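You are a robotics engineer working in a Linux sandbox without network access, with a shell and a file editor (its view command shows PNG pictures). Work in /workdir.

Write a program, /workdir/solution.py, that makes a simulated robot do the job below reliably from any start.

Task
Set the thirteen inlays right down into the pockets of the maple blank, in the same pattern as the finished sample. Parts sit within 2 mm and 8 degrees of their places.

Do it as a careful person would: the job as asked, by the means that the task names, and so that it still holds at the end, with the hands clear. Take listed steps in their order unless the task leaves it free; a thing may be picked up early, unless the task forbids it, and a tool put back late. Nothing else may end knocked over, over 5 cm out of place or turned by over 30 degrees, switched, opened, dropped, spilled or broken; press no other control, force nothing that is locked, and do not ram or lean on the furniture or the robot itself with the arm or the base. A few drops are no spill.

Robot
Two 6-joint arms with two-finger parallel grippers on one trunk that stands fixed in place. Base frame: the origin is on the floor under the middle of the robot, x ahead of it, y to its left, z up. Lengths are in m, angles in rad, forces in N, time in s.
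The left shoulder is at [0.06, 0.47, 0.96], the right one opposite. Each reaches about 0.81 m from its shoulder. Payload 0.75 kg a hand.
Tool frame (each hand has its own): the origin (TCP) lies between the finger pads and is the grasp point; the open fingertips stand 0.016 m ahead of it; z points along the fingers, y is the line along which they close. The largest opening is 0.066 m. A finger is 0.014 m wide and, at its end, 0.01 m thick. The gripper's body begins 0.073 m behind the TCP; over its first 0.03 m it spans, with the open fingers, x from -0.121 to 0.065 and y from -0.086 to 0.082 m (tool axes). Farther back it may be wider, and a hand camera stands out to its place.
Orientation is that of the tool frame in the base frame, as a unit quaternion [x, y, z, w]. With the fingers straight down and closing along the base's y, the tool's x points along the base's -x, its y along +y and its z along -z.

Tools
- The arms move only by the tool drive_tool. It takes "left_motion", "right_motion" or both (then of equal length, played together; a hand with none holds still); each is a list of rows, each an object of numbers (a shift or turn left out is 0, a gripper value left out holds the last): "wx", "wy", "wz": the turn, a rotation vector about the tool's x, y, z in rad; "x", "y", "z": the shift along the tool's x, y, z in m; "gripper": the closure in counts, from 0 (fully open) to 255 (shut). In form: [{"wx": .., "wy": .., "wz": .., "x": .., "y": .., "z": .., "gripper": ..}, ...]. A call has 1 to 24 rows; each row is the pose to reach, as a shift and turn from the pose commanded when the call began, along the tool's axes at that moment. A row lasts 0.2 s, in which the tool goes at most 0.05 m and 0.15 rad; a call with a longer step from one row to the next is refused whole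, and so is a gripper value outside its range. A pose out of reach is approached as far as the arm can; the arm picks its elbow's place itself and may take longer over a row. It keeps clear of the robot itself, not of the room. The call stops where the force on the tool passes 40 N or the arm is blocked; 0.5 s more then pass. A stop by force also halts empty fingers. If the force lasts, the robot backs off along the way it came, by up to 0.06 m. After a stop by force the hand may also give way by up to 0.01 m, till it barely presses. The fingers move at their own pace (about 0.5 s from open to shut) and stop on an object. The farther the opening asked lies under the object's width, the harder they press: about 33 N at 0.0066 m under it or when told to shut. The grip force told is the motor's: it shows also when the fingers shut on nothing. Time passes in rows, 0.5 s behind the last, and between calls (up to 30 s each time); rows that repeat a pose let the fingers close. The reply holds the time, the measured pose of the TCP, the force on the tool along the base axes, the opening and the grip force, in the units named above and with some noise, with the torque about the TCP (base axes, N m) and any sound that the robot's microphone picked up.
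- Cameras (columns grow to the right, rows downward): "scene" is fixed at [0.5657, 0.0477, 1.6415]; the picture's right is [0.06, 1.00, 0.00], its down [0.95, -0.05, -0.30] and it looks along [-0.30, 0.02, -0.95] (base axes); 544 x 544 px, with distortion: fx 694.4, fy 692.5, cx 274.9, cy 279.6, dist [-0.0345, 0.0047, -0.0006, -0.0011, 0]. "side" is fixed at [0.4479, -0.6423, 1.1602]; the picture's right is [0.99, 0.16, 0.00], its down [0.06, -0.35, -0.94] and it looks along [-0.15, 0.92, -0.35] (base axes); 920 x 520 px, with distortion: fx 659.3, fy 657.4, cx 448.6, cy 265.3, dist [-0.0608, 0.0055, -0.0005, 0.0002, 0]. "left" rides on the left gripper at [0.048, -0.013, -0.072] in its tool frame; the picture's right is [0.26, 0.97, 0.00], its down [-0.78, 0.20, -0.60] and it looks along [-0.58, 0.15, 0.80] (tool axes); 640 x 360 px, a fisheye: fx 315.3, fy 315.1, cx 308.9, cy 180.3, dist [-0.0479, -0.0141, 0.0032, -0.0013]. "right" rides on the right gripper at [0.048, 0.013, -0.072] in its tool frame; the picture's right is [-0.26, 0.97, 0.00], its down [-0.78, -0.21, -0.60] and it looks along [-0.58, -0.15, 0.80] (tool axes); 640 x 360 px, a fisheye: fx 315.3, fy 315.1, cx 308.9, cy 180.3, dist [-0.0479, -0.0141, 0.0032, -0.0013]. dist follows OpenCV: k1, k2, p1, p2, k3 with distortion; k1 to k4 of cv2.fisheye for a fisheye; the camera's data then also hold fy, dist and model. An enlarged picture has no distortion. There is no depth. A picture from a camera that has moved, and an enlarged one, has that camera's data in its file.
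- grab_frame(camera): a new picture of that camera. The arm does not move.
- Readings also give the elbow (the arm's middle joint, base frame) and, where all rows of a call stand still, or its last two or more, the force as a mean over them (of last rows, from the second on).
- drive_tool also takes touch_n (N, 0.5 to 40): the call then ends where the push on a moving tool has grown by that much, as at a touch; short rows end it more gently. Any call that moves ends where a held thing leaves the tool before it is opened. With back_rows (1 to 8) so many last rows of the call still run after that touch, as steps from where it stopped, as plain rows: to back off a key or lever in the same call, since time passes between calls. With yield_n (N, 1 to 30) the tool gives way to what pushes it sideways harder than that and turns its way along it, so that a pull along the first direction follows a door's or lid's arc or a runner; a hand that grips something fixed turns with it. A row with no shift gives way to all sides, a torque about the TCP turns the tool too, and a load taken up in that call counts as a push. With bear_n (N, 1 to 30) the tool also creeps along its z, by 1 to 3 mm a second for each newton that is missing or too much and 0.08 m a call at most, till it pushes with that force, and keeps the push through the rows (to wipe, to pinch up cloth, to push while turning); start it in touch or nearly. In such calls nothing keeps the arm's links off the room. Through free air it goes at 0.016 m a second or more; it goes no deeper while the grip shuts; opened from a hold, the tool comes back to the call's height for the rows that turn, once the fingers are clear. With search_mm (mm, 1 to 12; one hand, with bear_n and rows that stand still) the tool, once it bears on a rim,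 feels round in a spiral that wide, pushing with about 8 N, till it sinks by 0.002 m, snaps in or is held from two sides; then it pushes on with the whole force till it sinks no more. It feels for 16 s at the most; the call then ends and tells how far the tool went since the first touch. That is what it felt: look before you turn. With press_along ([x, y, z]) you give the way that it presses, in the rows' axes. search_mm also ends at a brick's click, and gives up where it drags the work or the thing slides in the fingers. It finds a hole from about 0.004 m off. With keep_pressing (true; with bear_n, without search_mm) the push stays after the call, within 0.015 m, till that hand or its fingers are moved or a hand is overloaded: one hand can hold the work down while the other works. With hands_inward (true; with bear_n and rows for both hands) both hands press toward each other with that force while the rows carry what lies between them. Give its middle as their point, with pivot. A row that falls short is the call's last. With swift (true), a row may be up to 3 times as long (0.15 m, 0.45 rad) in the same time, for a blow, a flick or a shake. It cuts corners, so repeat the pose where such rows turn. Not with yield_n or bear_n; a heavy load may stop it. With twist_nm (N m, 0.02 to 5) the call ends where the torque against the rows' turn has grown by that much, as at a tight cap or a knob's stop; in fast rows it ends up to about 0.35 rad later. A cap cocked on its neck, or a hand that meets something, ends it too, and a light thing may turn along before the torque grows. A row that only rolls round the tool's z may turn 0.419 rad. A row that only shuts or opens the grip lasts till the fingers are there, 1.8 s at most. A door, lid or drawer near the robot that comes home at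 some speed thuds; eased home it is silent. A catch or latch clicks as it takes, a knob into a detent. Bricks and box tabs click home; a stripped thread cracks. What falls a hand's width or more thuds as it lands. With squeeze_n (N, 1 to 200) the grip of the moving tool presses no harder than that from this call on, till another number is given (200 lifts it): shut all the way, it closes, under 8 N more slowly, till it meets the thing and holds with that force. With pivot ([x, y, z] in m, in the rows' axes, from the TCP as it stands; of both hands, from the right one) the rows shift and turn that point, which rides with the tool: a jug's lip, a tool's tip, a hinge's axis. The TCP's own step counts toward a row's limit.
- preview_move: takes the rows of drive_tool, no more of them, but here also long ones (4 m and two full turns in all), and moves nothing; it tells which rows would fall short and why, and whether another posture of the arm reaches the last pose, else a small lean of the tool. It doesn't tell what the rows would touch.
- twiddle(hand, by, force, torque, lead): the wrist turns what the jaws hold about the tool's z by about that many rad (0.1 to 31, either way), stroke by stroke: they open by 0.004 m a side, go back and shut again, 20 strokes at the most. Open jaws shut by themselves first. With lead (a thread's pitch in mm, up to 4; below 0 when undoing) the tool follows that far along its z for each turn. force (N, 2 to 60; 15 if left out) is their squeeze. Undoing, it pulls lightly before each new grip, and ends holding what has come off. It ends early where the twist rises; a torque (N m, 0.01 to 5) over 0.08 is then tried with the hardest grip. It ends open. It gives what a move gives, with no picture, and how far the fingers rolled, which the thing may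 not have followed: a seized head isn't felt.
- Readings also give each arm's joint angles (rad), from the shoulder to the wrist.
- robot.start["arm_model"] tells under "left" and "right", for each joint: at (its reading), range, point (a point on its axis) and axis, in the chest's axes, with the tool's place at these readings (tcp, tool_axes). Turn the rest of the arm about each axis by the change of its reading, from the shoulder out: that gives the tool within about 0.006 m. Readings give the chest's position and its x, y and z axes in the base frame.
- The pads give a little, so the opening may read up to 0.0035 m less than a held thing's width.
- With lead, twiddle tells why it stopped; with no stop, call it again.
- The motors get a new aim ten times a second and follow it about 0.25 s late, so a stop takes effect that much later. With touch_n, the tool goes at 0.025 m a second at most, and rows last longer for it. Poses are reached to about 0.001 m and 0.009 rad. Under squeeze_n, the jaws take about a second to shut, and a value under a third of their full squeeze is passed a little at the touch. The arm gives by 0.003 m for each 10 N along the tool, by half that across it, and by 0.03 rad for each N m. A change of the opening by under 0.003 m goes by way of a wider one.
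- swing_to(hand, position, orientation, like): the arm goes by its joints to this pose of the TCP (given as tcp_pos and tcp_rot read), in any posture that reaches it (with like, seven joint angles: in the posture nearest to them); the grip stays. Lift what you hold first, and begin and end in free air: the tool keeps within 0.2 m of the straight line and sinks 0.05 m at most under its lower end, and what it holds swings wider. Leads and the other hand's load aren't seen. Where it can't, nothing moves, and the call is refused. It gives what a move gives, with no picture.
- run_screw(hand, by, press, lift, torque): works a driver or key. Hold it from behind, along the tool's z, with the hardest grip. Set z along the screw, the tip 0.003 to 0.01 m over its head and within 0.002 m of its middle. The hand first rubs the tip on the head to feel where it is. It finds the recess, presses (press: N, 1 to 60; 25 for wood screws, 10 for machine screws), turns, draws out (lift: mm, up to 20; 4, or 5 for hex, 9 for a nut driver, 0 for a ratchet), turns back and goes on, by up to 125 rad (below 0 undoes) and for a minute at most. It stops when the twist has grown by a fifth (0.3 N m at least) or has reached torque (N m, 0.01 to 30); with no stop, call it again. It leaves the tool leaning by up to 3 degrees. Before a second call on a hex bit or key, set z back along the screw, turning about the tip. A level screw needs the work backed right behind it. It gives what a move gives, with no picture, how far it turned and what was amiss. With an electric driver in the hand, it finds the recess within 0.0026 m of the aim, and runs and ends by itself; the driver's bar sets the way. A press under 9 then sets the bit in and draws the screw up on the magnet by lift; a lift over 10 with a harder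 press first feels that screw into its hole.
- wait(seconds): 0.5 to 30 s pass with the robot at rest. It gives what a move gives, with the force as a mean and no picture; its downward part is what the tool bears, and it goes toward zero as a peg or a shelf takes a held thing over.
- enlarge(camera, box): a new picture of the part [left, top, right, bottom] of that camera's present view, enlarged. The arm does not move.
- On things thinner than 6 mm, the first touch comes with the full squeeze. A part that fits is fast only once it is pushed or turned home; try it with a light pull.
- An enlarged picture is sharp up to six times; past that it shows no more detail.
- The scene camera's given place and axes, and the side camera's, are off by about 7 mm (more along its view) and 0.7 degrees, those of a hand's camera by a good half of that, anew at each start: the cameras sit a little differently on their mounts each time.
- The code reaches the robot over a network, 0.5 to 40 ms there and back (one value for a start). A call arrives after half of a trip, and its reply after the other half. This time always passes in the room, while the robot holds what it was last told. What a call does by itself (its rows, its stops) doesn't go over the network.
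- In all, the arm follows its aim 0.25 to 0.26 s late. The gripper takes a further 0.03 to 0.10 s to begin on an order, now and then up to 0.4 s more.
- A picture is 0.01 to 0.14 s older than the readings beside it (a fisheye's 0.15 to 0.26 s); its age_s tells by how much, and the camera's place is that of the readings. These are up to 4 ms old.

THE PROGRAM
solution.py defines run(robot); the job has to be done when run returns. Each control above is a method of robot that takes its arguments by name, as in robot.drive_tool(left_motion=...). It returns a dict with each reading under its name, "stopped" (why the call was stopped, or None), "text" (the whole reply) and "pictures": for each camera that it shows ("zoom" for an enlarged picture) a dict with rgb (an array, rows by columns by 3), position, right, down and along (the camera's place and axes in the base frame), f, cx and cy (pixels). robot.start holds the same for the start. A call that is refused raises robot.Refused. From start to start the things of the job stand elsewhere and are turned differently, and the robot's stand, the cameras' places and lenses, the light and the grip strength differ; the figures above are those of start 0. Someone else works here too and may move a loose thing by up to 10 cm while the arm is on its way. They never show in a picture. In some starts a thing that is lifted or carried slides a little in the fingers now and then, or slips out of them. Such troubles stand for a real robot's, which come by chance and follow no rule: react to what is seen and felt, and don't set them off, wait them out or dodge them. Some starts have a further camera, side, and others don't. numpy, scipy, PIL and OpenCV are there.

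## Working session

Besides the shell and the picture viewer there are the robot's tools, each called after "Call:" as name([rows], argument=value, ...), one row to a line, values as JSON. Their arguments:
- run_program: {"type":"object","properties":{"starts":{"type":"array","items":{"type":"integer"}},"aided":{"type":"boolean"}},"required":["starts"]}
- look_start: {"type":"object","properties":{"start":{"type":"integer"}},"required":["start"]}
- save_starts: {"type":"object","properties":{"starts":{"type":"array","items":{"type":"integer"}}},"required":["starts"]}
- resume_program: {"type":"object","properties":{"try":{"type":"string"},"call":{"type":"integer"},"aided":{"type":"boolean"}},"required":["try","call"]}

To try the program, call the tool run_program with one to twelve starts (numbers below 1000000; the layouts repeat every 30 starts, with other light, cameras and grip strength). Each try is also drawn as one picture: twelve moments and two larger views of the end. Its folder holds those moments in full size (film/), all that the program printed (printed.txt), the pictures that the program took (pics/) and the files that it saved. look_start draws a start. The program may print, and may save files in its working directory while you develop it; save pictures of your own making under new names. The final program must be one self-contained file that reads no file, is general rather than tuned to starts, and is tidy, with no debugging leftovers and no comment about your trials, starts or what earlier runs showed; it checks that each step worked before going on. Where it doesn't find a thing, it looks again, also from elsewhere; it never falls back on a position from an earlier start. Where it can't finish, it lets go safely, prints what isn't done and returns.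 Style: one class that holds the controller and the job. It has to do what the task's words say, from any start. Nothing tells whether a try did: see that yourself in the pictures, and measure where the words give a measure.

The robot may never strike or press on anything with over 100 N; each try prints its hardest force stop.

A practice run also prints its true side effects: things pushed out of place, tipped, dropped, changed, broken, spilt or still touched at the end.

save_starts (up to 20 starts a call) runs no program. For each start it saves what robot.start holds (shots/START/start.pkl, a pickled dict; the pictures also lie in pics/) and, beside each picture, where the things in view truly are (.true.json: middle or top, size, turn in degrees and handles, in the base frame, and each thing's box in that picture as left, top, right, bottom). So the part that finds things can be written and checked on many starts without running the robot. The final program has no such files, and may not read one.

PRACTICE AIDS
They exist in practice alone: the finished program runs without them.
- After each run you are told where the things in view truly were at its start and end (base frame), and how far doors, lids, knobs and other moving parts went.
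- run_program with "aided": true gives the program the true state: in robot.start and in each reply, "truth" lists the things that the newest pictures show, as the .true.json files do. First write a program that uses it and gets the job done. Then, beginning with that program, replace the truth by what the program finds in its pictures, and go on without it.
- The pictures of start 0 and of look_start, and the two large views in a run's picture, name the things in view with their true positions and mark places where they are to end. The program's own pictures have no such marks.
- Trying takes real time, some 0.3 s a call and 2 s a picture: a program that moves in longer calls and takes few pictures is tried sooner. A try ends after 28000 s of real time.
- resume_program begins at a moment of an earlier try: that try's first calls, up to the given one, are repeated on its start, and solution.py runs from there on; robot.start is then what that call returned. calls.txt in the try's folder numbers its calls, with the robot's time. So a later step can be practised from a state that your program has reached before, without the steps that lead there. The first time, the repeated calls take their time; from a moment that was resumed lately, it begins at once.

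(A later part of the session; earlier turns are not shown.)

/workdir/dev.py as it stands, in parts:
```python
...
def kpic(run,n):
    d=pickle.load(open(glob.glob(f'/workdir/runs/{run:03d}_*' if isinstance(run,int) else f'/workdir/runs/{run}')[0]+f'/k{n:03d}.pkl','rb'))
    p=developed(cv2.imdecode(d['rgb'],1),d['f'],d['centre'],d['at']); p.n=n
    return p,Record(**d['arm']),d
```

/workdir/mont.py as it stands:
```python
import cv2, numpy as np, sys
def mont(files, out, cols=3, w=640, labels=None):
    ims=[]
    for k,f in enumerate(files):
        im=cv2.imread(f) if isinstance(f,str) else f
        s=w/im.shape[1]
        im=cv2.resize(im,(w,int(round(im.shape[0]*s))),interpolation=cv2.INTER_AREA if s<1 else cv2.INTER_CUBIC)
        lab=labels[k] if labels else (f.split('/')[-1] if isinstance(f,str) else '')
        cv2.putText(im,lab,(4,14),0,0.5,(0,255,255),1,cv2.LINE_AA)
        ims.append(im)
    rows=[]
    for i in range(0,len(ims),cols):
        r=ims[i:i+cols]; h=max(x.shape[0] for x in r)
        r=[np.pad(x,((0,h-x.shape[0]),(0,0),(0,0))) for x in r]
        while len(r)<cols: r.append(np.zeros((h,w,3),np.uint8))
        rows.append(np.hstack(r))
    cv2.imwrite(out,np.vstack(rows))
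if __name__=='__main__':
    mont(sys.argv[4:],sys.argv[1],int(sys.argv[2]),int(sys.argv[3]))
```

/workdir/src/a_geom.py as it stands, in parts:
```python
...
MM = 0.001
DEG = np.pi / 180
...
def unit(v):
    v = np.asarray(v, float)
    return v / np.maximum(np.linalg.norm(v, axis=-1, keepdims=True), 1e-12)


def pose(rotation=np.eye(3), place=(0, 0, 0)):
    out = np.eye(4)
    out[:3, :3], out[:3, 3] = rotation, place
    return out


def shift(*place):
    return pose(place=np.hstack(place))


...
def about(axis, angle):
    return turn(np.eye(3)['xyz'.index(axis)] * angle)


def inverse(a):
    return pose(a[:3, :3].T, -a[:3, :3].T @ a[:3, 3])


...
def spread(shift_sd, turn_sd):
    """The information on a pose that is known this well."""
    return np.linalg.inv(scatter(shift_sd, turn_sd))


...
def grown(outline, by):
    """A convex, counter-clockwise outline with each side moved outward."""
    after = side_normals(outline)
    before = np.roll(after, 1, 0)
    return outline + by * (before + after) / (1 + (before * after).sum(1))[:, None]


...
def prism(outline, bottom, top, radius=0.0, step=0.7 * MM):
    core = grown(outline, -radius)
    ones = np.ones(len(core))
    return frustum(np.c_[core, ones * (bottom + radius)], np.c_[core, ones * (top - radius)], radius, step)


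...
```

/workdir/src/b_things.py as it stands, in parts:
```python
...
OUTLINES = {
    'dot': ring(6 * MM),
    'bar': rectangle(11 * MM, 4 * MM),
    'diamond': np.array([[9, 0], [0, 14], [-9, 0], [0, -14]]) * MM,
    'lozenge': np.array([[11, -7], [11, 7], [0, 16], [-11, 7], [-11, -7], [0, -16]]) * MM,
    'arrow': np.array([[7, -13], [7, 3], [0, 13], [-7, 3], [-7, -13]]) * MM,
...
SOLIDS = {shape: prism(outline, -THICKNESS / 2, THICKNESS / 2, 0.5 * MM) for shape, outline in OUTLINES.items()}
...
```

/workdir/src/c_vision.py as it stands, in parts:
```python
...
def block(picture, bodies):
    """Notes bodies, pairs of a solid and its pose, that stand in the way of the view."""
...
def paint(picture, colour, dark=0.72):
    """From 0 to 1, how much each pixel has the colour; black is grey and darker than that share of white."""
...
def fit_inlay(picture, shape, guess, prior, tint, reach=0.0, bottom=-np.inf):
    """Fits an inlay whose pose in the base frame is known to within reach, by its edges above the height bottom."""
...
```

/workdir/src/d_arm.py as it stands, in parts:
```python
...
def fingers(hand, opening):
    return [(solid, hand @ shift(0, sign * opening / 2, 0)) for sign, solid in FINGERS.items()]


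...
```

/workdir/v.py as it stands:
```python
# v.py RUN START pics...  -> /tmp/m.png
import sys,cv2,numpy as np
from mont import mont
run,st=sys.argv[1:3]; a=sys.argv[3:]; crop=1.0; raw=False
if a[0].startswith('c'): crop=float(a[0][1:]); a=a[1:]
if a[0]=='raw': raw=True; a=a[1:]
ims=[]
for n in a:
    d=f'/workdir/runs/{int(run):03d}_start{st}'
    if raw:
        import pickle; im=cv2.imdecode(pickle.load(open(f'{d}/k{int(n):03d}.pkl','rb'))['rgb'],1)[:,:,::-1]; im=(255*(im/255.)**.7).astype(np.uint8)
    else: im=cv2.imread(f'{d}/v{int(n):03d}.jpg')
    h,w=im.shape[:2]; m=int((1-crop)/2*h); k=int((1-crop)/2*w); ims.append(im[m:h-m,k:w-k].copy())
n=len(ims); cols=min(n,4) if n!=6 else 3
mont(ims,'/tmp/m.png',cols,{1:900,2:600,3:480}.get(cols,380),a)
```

View /tmp/m.png

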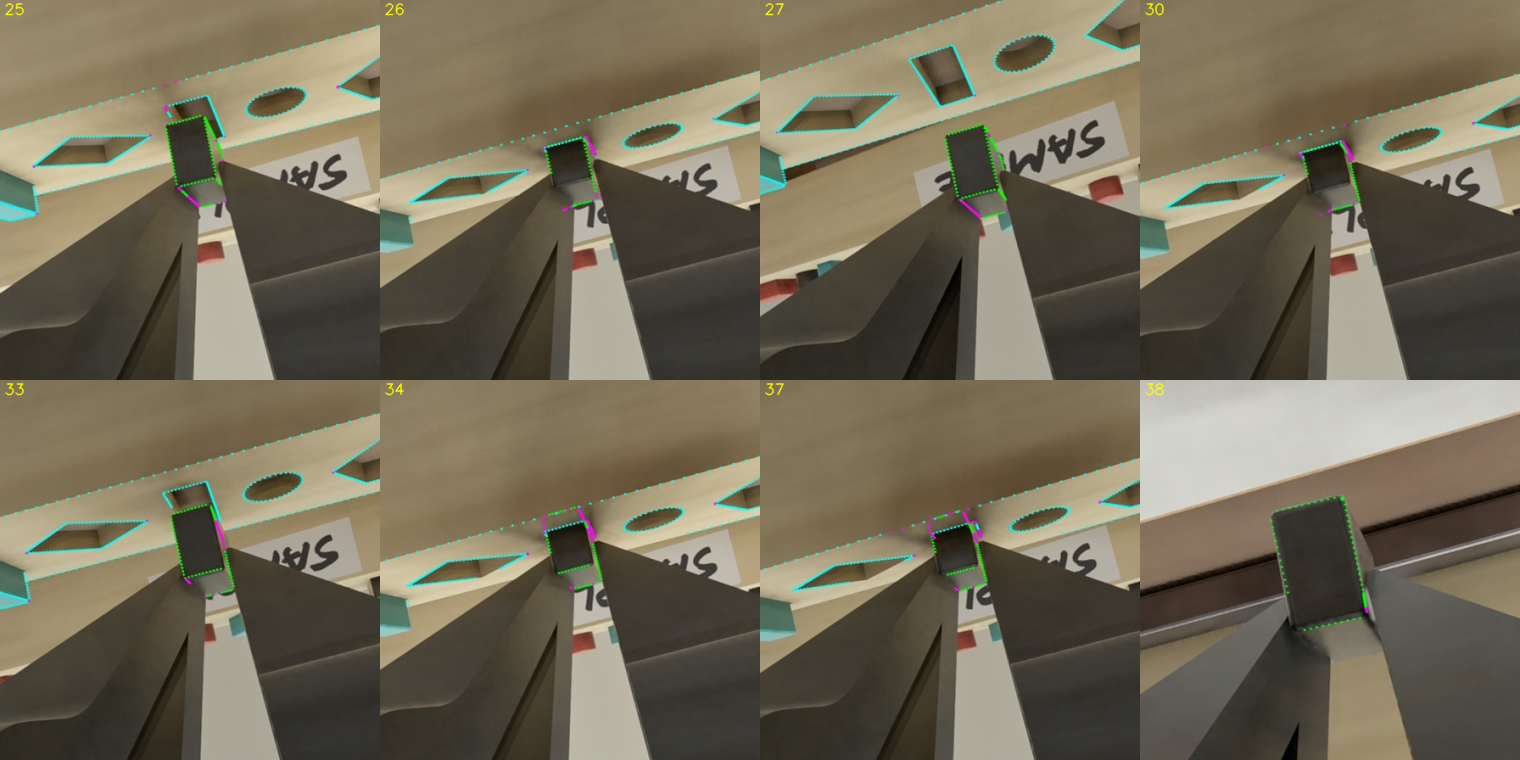

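```bash
cd /workdir && cat > lg.sh <<'EOF'
#!/bin/bash
# lg.sh RUN START FROM TO : compact log between calls
awk -v a=${3:-0} -v b=${4:-99999} '$1+0>=a && $1+0<=b' /workdir/runs/$(printf %03d $1)_start$2/log.txt | sed -e 's/ drive_tool stopped in row . (.* hand): it sank.*measured one/ SANK/' -e "s/'the [a-z]* tool went since the first touch: //" -e 's/ q \[.*//' -e 's/  */ /g' | cut -c1-200
EOF
chmod +x lg.sh; ./lg.sh 14 1 226 740 | grep -v "found pic\|blank pic.*True\|track pic.*s0.[6-9]\|held pic.*s0.[7-9].*first" | head -150
```

```text
 226 477 ! drive_tool None [[0.0006, -0.0019, -0.0049]']
 228 478 held pic 61 True s0.56 c0.98 n83 first [-0.7 -0.1 0.2 |-0.0 -0.3 -0.6] o14.0
 228 478 off (1.0 1.2 0.3) tilt 0.7
 229 480 fingers 23.1 -> 23.3 hand (551.7 -28.1 789.0)
 232 483 NOT SITTING 3 pic 62 s0.84 c1.00 n71 [-0.5 0.3 1.3 |-9.3 -13.8 1.3]
 234 487 NOT SITTING 3 pic 63 s0.86 c0.91 n56 [-0.1 0.3 0.4 |-9.1 -10.6 1.0]
 234 487 MISHAP the purple diamond does not sit in its pocket
 246 492 overview pic 64
 246 492 plan 9 purple diamond (429.2 140.4 753.5) t0 y-174 s0.98 cost 0.2 left w15 slant 12>12 roll -0 seat
 248 504 plan 9 purple diamond (426.9 140.8 753.5) t0 y6 s0.89 cost 0.1 left w15 slant 12>12 roll -0 seat
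 254 514 fingers 0.0 -> 14.2 hand (426.8 142.6 752.5)
 257 518 off (2.7 -1.6 18.3) tilt 0.5
 263 527 off (0.4 -0.4 8.1) tilt 0.5
 264 540 ! SANK [[-0.0016, 0.0007, -0.0045]']
 266 541 held pic 70 True s0.74 c0.99 n74 SLID(0.64) [-1.0 0.2 -0.4 |5.6 23.5 -2.6] o14.1
 266 541 off (1.2 -0.7 -0.1) tilt 22.7
 267 543 fingers 23.1 -> 22.8 hand (554.1 108.7 789.1)
 270 545 SITS 9 pic 71 s0.98 c1.00 n48 [0.1 0.0 -0.0 |0.6 0.4 0.3]
 270 545 plan 1 black dot (429.3 -14.7 753.5) t0 y170 s0.98 cost 0.6 right w12 slant 24>24 roll -0 seat
 275 559 plan 1 black dot (430.4 -15.1 753.5) t0 y169 s0.92 cost 0.5 right w12 slant 24>24 roll 0 seat
 287 583 fingers 0.0 -> 10.8 hand (429.1 -9.1 755.0)
 290 588 off (-2.6 -0.1 15.1) tilt 1.5
 296 597 off (-0.1 0.4 7.0) tilt 1.3
 297 613 ! SANK [[-0.003, -0.0035, -0.0032]']
 299 614 off (-0.5 -0.2 1.0) tilt 1.3
 300 615 fingers 20.0 -> 19.9 hand (555.6 -71.0 793.2)
 303 618 SITS 1 pic 78 s0.73 c1.00 n26 [0.0 0.0 0.5 |-0.3 0.3 0.0]
 303 618 plan 5 red dot (490.7 -137.3 753.5) t0 y71 s0.92 cost 0.7 right w12 slant 36>36 roll -0 seat
 307 632 plan 5 red dot (492.7 -137.7 753.5) t0 y168 s0.92 cost 0.7 right w12 slant 36>36 roll 0 seat
 314 645 fingers 0.0 -> 10.9 hand (494.7 -135.3 756.6)
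 318 654 off (4.8 -0.7 19.7) tilt 0.6
 324 664 off (2.6 0.3 7.2) tilt 0.2
 330 672 off (-0.2 0.7 10.1) tilt 0.5
 331 684 ! SANK [[-0.0011, -0.0019, -0.0054]']
 333 685 held pic 85 True s0.46 c1.00 n51 first [-0.4 -0.1 0.1 |-0.1 0.1 0.0] o11.0
 333 685 off (0.2 0.3 0.0) tilt 0.6
 334 686 fingers 20.0 -> 19.9 hand (557.3 10.4 794.9)
 337 689 SITS 5 pic 86 s0.90 c1.00 n33 [-0.1 -0.0 0.6 |-0.2 -0.2 -0.0]
 337 689 plan 7 red dot (473.8 62.9 753.5) t0 y170 s0.98 cost 0.6 left w12 slant 30>30 roll -0 seat
 342 700 plan 7 red dot (474.6 60.6 753.5) t0 y8 s0.90 cost 0.5 left w12 slant 30>30 roll 0 seat
 348 710 MISHAP the red dot is not under the hand
 360 716 overview pic 90
 360 716 plan 11 black dot (429.2 88.6 753.5) t0 y170 s0.97 cost 0.2 left w12 slant 6>6 roll -0 seat
 363 730 plan 11 black dot (428.7 85.9 748.4) t55 y70 s0.86 cost 0.8 left w12 slant 25>30 roll 2 seat
 365 734 track pic 92 s0.51 c1.00 n39 [0.2 -5.0 2.4 |3.9 -2.5 1.3] z 750.8
 369 739 track pic 93 s0.50 c1.00 n40 [0.2 0.3 0.2 |-0.2 0.1 -0.2] z 751.0
 370 740 fingers 0.0 -> 10.8 hand (429.3 81.2 751.9)
 375 754 held pic 94 True s0.57 c0.96 n37 SLID(0.47) [3.3 0.7 5.0 |-0.4 8.6 -0.4] o10.8
 375 754 off (0.2 -5.3 14.6) tilt 7.9
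 378 759 held pic 95 True s0.54 c0.93 n38 first [0.2 -0.1 0.3 |0.0 1.0 0.0] o10.8
 378 759 off (0.5 -0.0 7.8) tilt 0.9
 379 778 ! drive_tool None [[0.0014, 0.0, 0.0]']
 381 779 held pic 96 True s0.51 c0.89 n37 first [-0.1 0.1 -0.2 |-0.0 -0.4 -0.0] o10.8
 381 779 off (3.3 -0.2 -2.2) tilt 1.0
 383 782 held pic 97 True s0.54 c0.90 n38 first [-0.1 -0.0 0.2 |-0.0 -0.3 -0.0] o10.8
 383 782 off (3.1 -2.2 12.8) tilt 1.7
 388 790 held pic 98 True s0.49 c0.92 n38 first [0.1 -0.1 0.2 |0.0 0.6 -0.0] o10.8
 388 790 off (-0.2 -0.0 7.8) tilt 0.3
 389 809 ! drive_tool None [[-0.0119, -0.0075, 0.0001]']
 391 810 held pic 99 True s0.50 c0.99 n38 first [-0.1 0.0 0.2 |-0.1 0.1 -0.0] o10.7
 391 810 off (-10.8 -7.9 -3.0) tilt 0.9
 393 813 held pic 100 True s0.52 c0.94 n38 first [-0.1 0.1 -0.1 |-0.0 -0.1 -0.0] o10.7
 393 813 off (-14.3 -10.8 12.3) tilt 1.1
 397 819 held pic 101 True s0.58 c0.87 n38 first [-0.1 -0.0 0.2 |-0.0 -0.1 -0.0] o10.7
 397 819 off (0.4 -0.5 10.2) tilt 0.4
 398 838 ! drive_tool None [[-0.004, -0.0059, 0.0002]']
 400 839 held pic 102 True s0.51 c1.00 n38 first [0.1 0.0 0.2 |-0.1 0.3 -0.1] o10.7
 400 839 off (-3.7 -8.3 -3.3) tilt 1.5
 402 842 held pic 103 True s0.56 c0.91 n38 first [-0.2 0.0 -0.1 |-0.0 -0.4 -0.0] o10.7
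 402 842 off (-8.2 -17.5 14.1) tilt 1.9
 408 851 held pic 104 True s0.51 c0.93 n39 first [-0.0 -0.1 -0.0 |0.1 -0.0 0.1] o10.7
 408 851 off (-1.1 -0.2 6.8) tilt 1.4
 409 870 ! drive_tool None [[-0.0065, -0.0038, 0.0002]']
 411 872 held pic 105 True s0.55 c0.95 n38 first [0.0 0.0 -0.1 |0.0 -0.3 0.0] o10.7
 411 872 off (-10.7 -12.1 -3.3) tilt 1.2
 412 874 MISHAP the black dot does not go into its pocket
 415 879 held pic 106 True s0.52 c1.00 n38 first [0.0 0.0 0.0 |0.0 -0.1 0.0] o10.7
 419 886 fingers 20.0 -> 19.6 hand (446.9 9.4 757.0)
 431 891 overview pic 107
 431 891 plan 6 teal lozenge (382.4 10.1 746.5) t0 y28 s0.71 cost 0.6 left w25 slant 24>24 roll -0 seat
 434 902 plan 6 teal lozenge (379.8 9.1 746.5) t0 y28 s0.97 cost 0.5 left w25 slant 24>24 roll 0 seat
 441 914 fingers 0.0 -> 23.6 hand (383.5 6.0 749.1)
 444 919 off (0.8 1.5 17.6) tilt 0.1
 450 927 off (1.1 0.1 8.6) tilt 0.1
 451 932 ! SANK [[-0.0008, -0.0005, -0.005]']
 453 933 held pic 113 True s0.57 c1.00 n123 first [-0.0 0.0 -0.0 |0.0 0.1 -0.0] o23.6
 453 933 off (0.9 -0.6 -0.6) tilt 0.8
 454 936 fingers 32.8 -> 32.7 hand (555.1 34.9 792.1)
 457 938 SITS 6 pic 114 s0.98 c1.00 n61 [0.0 -0.1 0.2 |0.0 -0.7 0.0]
 457 938 plan 0 red arrow (473.8 114.6 753.5) t0 y169 s0.97 cost 1.6 left w14 slant 0>0 roll 0 rest (438.7 52.1 753.5) t0
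 459 946 plan 0 red arrow (473.8 115.7 753.5) t0 y169 s0.80 cost 1.6 left w14 slant 0>0 roll 0 rest (438.7 52.1 753.5) t0
 466 958 fingers 0.0 -> 13.1 hand (474.0 119.3 750.8)
 472 967 fingers 22.0 -> 22.0 hand (440.6 56.6 748.8)
 475 972 plan 0 red arrow (437.4 53.4 753.5) t0 y140 s0.96 cost 0.4 right w14 slant 24>24 roll -0 seat
 485 990 fingers 0.0 -> 13.0 hand (437.5 55.6 750.3)
 488 996 off (1.9 1.7 22.5) tilt 0.3
 488 996 MISHAP the red arrow sits badly in the fingers
 495 1012 fingers 22.0 -> 22.1 hand (465.7 -71.6 752.8)
 507 1016 overview pic 124
 507 1016 plan 12 red arrow (467.8 206.9 753.5) t0 y108 s0.90 cost 0.1 left w14 slant 6>6 roll 0 seat
 510 1032 plan 12 red arrow (468.3 208.0 753.5) t0 y108 s0.90 cost 0.0 left w14 slant 6>6 roll 0 seat
 516 1045 fingers 0.0 -> 13.1 hand (470.6 208.5 752.1)
 521 1061 off (3.7 -1.0 17.3) tilt 1.4
 524 1065 off (-0.4 0.8 5.9) tilt 1.0
 525 1075 ! SANK [[-0.0023, 0.0009, -0.0045]']
 527 1076 off (-0.3 0.9 -2.0) tilt 2.3
 528 1077 fingers 22.0 -> 21.7 hand (552.5 171.9 787.1)
 531 1080 NOT SITTING 12 pic 131 s0.93 c1.00 n76 [0.4 -0.0 1.1 |-0.7 8.0 -0.1]
 533 1086 NOT SITTING 12 pic 132 s0.64 c0.93 n52 [0.1 0.0 2.6 |-0.7 1.8 0.9]
 533 1086 MISHAP the red arrow does not sit in its pocket
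 545 1090 overview pic 133
 545 1090 plan 4 black bar (460.1 -36.1 753.5) t0 y6 s0.96 cost 4.6 right w22 slant 48>48 roll 0 seat
 548 1104 plan 4 black bar (461.4 -37.2 753.5) t0 y-174 s0.96 cost 4.5 right w22 slant 48>48 roll 0 seat
 554 1115 fingers 0.0 -> 20.9 hand (462.3 -31.6 755.9)
 557 1120 off (-0.7 3.5 20.9) tilt 0.3
 562 1126 held pic 138 True s0.55 c1.00 n96 first [-0.1 -0.0 0.1 |-0.0 -0.2 0.2] o20.9
 562 1126 off (-0.3 -1.3 6.4) tilt 0.6
 563 1145 ! drive_tool None [[-0.002, -0.0005, -0.0011]']
 565 1146 held pic 139 False s0.38 c0.92 n96 first [0.0 0.0 0.0 |0.0 0.0 0.0] o20.9
 565 1146 MISHAP the black bar is not seen in the fingers
 571 1157 fingers 30.0 -> 30.1 hand (463.2 -14.5 756.1)
 583 1162 overview pic 141
 583 1162 plan 3 purple diamond (541.4 -36.5 794.5) t15 y-176 s0.88 cost 0.8 right w15 slant 33>24 roll -13 seat
 586 1173 plan 3 purple diamond (543.0 -41.0 794.9) t21 y-177 s0.74 cost 0.8 right w15 slant 23>24 roll -9 seat
 598 1189 fingers 0.0 -> 14.4 hand (545.9 -36.4 791.6)
 601 1192 blank pic 146 3 False s0.18 n209 
 601 1192 off (13.0 6.0 26.1) tilt 0.9
 607 1202 off (1.1 0.0 9.1) tilt 0.3
 608 1220 ! drive_tool None [[-0.0047, -0.0028, -0.0003]']
 610 1221 held pic 148 True s0.56 c0.98 n87 first [0.0 -0.2 -0.2 |0.2 0.4 0.2] o13.9
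 610 1221 off (0.7 0.0 -0.5) tilt 1.2
 611 1223 fingers 23.1 -> 23.1 hand (539.3 -41.2 788.8)
 614 1226 SITS 3 pic 149 s0.96 c1.00 n48 [-0.1 0.2 0.9 |-0.6 -0.4 -0.4]
 614 1226 plan 7 red dot (473.7 62.9 753.5) t0 y169 s0.98 cost 0.5 left w12 slant 30>30 roll -0 seat
 619 1237 plan 7 red dot (474.7 60.1 753.5) t0 y79 s0.90 cost 0.4 left w12 slant 30>30 roll 0 seat
 621 1242 MISHAP the red dot is not under the hand
 633 1247 overview pic 152
 633 1247 plan 11 black dot (443.8 14.3 753.0) t90 y4 s0.96 cost 2.9 right w12 slant 36>40 roll -5 rest (438.7 72.1 754.7) t14
 636 1261 plan 11 black dot (444.4 14.3 753.0) t90 y-174 s0.95 cost 2.8 left w12 slant 36>40 roll -5 rest (438.7 72.1 754.7) t14
 650 1287 fingers 0.0 -> 11.1 hand (441.8 13.3 749.2)
 657 1303 fingers 20.0 -> 19.9 hand (440.7 69.5 753.0)
 661 1314 plan 11 black dot (440.2 76.3 753.5) t0 y171 s0.86 cost 0.4 left w12 slant 6>6 roll -0 seat
 669 1330 fingers 0.0 -> 11.0 hand (442.2 77.4 752.6)
 674 1347 off (0.0 0.7 17.1) tilt 1.2
 680 1357 off (-0.4 0.7 7.6) tilt 0.4
 681 1376 ! drive_tool None [[-0.0049, 0.0015, -0.0001]']
 683 1376 held pic 162 True s0.78 c1.00 n44 SLID(0.72) [0.2 0.2 -1.6 |-2.1 -8.0 -0.7] o11.0
 683 1376 off (0.2 -0.5 1.6) tilt 7.9
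 684 1378 fingers 20.0 -> 20.3 hand (543.2 139.4 789.4)
 687 1381 SITS 11 pic 163 s0.97 c1.00 n25 [-0.0 -0.0 -0.1 |0.2 -0.3 -0.0]
```

```bash
cd /workdir && sed -n 478,490p runs/014_start1/calls.txt | cut -c1-250; ./lg.sh 14 1 342 370 | grep -v found; ./lg.sh 14 1 475 488; python3 v.py 14 1 c0.8 87 88 89 91 92 93 150 151
```

```text
478 982.3 s drive_tool
479 983.8 s drive_tool
480 983.8 s enlarge
481 985.5 s drive_tool
482 987.0 s drive_tool
483 988.5 s drive_tool
484 988.5 s enlarge
485 990.0 s drive_tool
486 991.3 s drive_tool
487 996.2 s drive_tool
488 996.2 s enlarge
489 998.7 s drive_tool
490 1004.5 s drive_tool
 342 700 plan 7 red dot (474.6 60.6 753.5) t0 y8 s0.90 cost 0.5 left w12 slant 30>30 roll 0 seat
 344 706 track pic 88 s0.93 c0.67 n39 [-0.1 0.4 0.1 |0.0 -0.0 -0.0] z 753.6
 348 710 track pic 89 s0.74 c0.39 n39 [0.4 -0.2 -0.0 |0.0 0.1 0.0] z 753.6
 348 710 MISHAP the red dot is not under the hand
 360 716 overview pic 90
 360 716 plan 11 black dot (429.2 88.6 753.5) t0 y170 s0.97 cost 0.2 left w12 slant 6>6 roll -0 seat
 363 730 plan 11 black dot (428.7 85.9 748.4) t55 y70 s0.86 cost 0.8 left w12 slant 25>30 roll 2 seat
 365 734 track pic 92 s0.51 c1.00 n39 [0.2 -5.0 2.4 |3.9 -2.5 1.3] z 750.8
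 369 739 track pic 93 s0.50 c1.00 n40 [0.2 0.3 0.2 |-0.2 0.1 -0.2] z 751.0
 370 740 fingers 0.0 -> 10.8 hand (429.3 81.2 751.9)
 475 972 found pic 119 red arrow (437.4 53.4 753.5) t0 y140 s0.96
 475 972 found pic 119 black dot (444.5 14.7 753.0) t90 y-175 s0.88
 475 972 plan 0 red arrow (437.4 53.4 753.5) t0 y140 s0.96 cost 0.4 right w14 slant 24>24 roll -0 seat
 480 984 track pic 120 s0.87 c1.00 n100 [-0.9 0.7 -0.3 |0.0 -0.0 0.2] z 753.2
 484 988 track pic 121 s0.84 c1.00 n97 [1.1 -0.3 -0.2 |0.0 -0.0 -0.0] z 753.0
 485 990 fingers 0.0 -> 13.0 hand (437.5 55.6 750.3)
 488 996 held pic 122 True s0.74 c1.00 n90 first [-0.2 -0.1 0.0 |0.2 -0.3 0.1] o13.0
 488 996 blank pic 122 0 True s0.77 n253 [0.5 -0.7 -0.4 |0.2 -1.0 0.1]
 488 996 off (1.9 1.7 22.5) tilt 0.3
 488 996 MISHAP the red arrow sits badly in the fingers
```

View /tmp/m.png

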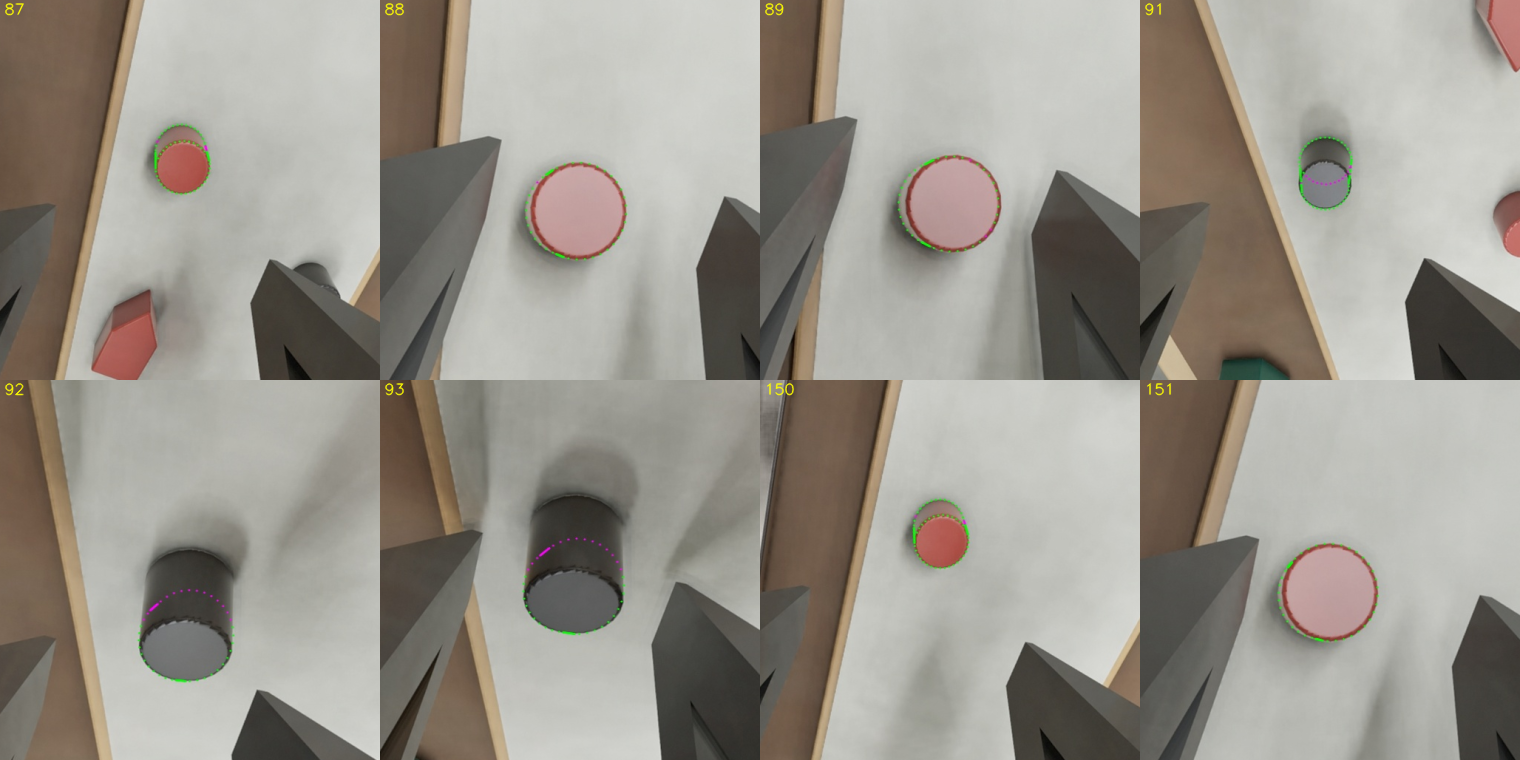

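```bash
cd /workdir && cat > t13.py <<'EOF'
from dev import *
import re
rows=[]
for run in ('014_start1','014_start17'):
    L=open(f'runs/{run}/log.txt').read().split('\n'); cur=None
    for l in L:
        m=re.search(r'plan \d+ (\w+) (\w+) \((\S+) (\S+) (\S+)\) t(\d+) y(\S+)',l)
        if m: cur=m.groups()
        m=re.search(r'track pic (\d+) s(\S+)',l)
        if m and cur[5]=='0' and float(m.group(2))>.6 and float(cur[4])<760:
            p,arm,d=kpic(run,int(m.group(1))); block(p,fingers(p.at@inverse(arm.mount),arm.opening))
            T=shift(np.array(cur[2:5],float)/1000)@about('z',float(cur[6])*DEG); rows.append((p,cur[0],cur[1],T))
print(len(rows))
for name,shrink,rad,th in (('now',0,.5,13),('r.8',0,.8,13),('s.15',.15,.5,13),('s.15r.8',.15,.8,13),('s.25r.3',.25,.3,13),('s.1r1.1',.1,1.1,13)):
    for sh in OUTLINES: SOLIDS[sh]=prism(grown(OUTLINES[sh],-shrink*MM),-th*MM/2,th*MM/2,rad*MM)
    out={}
    for p,c,sh,T in rows:
        f=fit_inlay(p,sh,T,spread([.01,.01,.001],[.3*DEG,.3*DEG,3*DEG]),paint(p,c),.005)
        f=fit_inlay(p,sh,f.pose,spread(.01,[.3*DEG,.3*DEG,3*DEG]),paint(p,c))
        ray=unit(f.pose[:3,3]-p.at[:3,3]); out.setdefault(sh,[]).append(((T[2,3]-f.pose[2,3])/ray[2]*-1000,f.support))
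    print(name,' | '.join('%s %d %.1f+-%.1f s%.3f'%(sh,len(v),np.median(np.array(v)[:,0]),np.std(np.array(v)[:,0]),np.mean(np.array(v)[:,1])) for sh,v in out.items()))
EOF
python3 t13.py
```

```text
65
now bar 20 2.6+-1.4 s0.818 | diamond 10 2.5+-1.0 s0.866 | dot 20 -0.6+-1.2 s0.842 | lozenge 5 1.0+-0.9 s0.939 | arrow 10 2.1+-0.7 s0.904
r.8 bar 20 1.5+-1.3 s0.814 | diamond 10 1.2+-1.0 s0.856 | dot 20 -1.3+-1.2 s0.833 | lozenge 5 0.5+-0.8 s0.943 | arrow 10 1.3+-0.6 s0.903
s.15 bar 20 0.3+-1.5 s0.813 | diamond 10 0.9+-1.2 s0.857 | dot 20 -2.1+-1.2 s0.803 | lozenge 5 -0.1+-1.0 s0.929 | arrow 10 0.5+-0.8 s0.905
s.15r.8 bar 20 -0.6+-1.2 s0.814 | diamond 10 -0.2+-1.1 s0.850 | dot 20 -2.8+-1.5 s0.815 | lozenge 5 -0.6+-0.9 s0.943 | arrow 10 -0.2+-0.7 s0.905
s.25r.3 bar 20 0.1+-1.5 s0.802 | diamond 10 0.6+-0.8 s0.823 | dot 20 -2.9+-1.7 s0.781 | lozenge 5 -0.5+-1.2 s0.900 | arrow 10 -0.2+-0.9 s0.894
s.1r1.1 bar 20 -0.5+-1.7 s0.811 | diamond 10 -0.9+-1.0 s0.837 | dot 20 -2.5+-1.4 s0.803 | lozenge 5 -0.8+-0.7 s0.935 | arrow 10 -0.3+-0.7 s0.905
```

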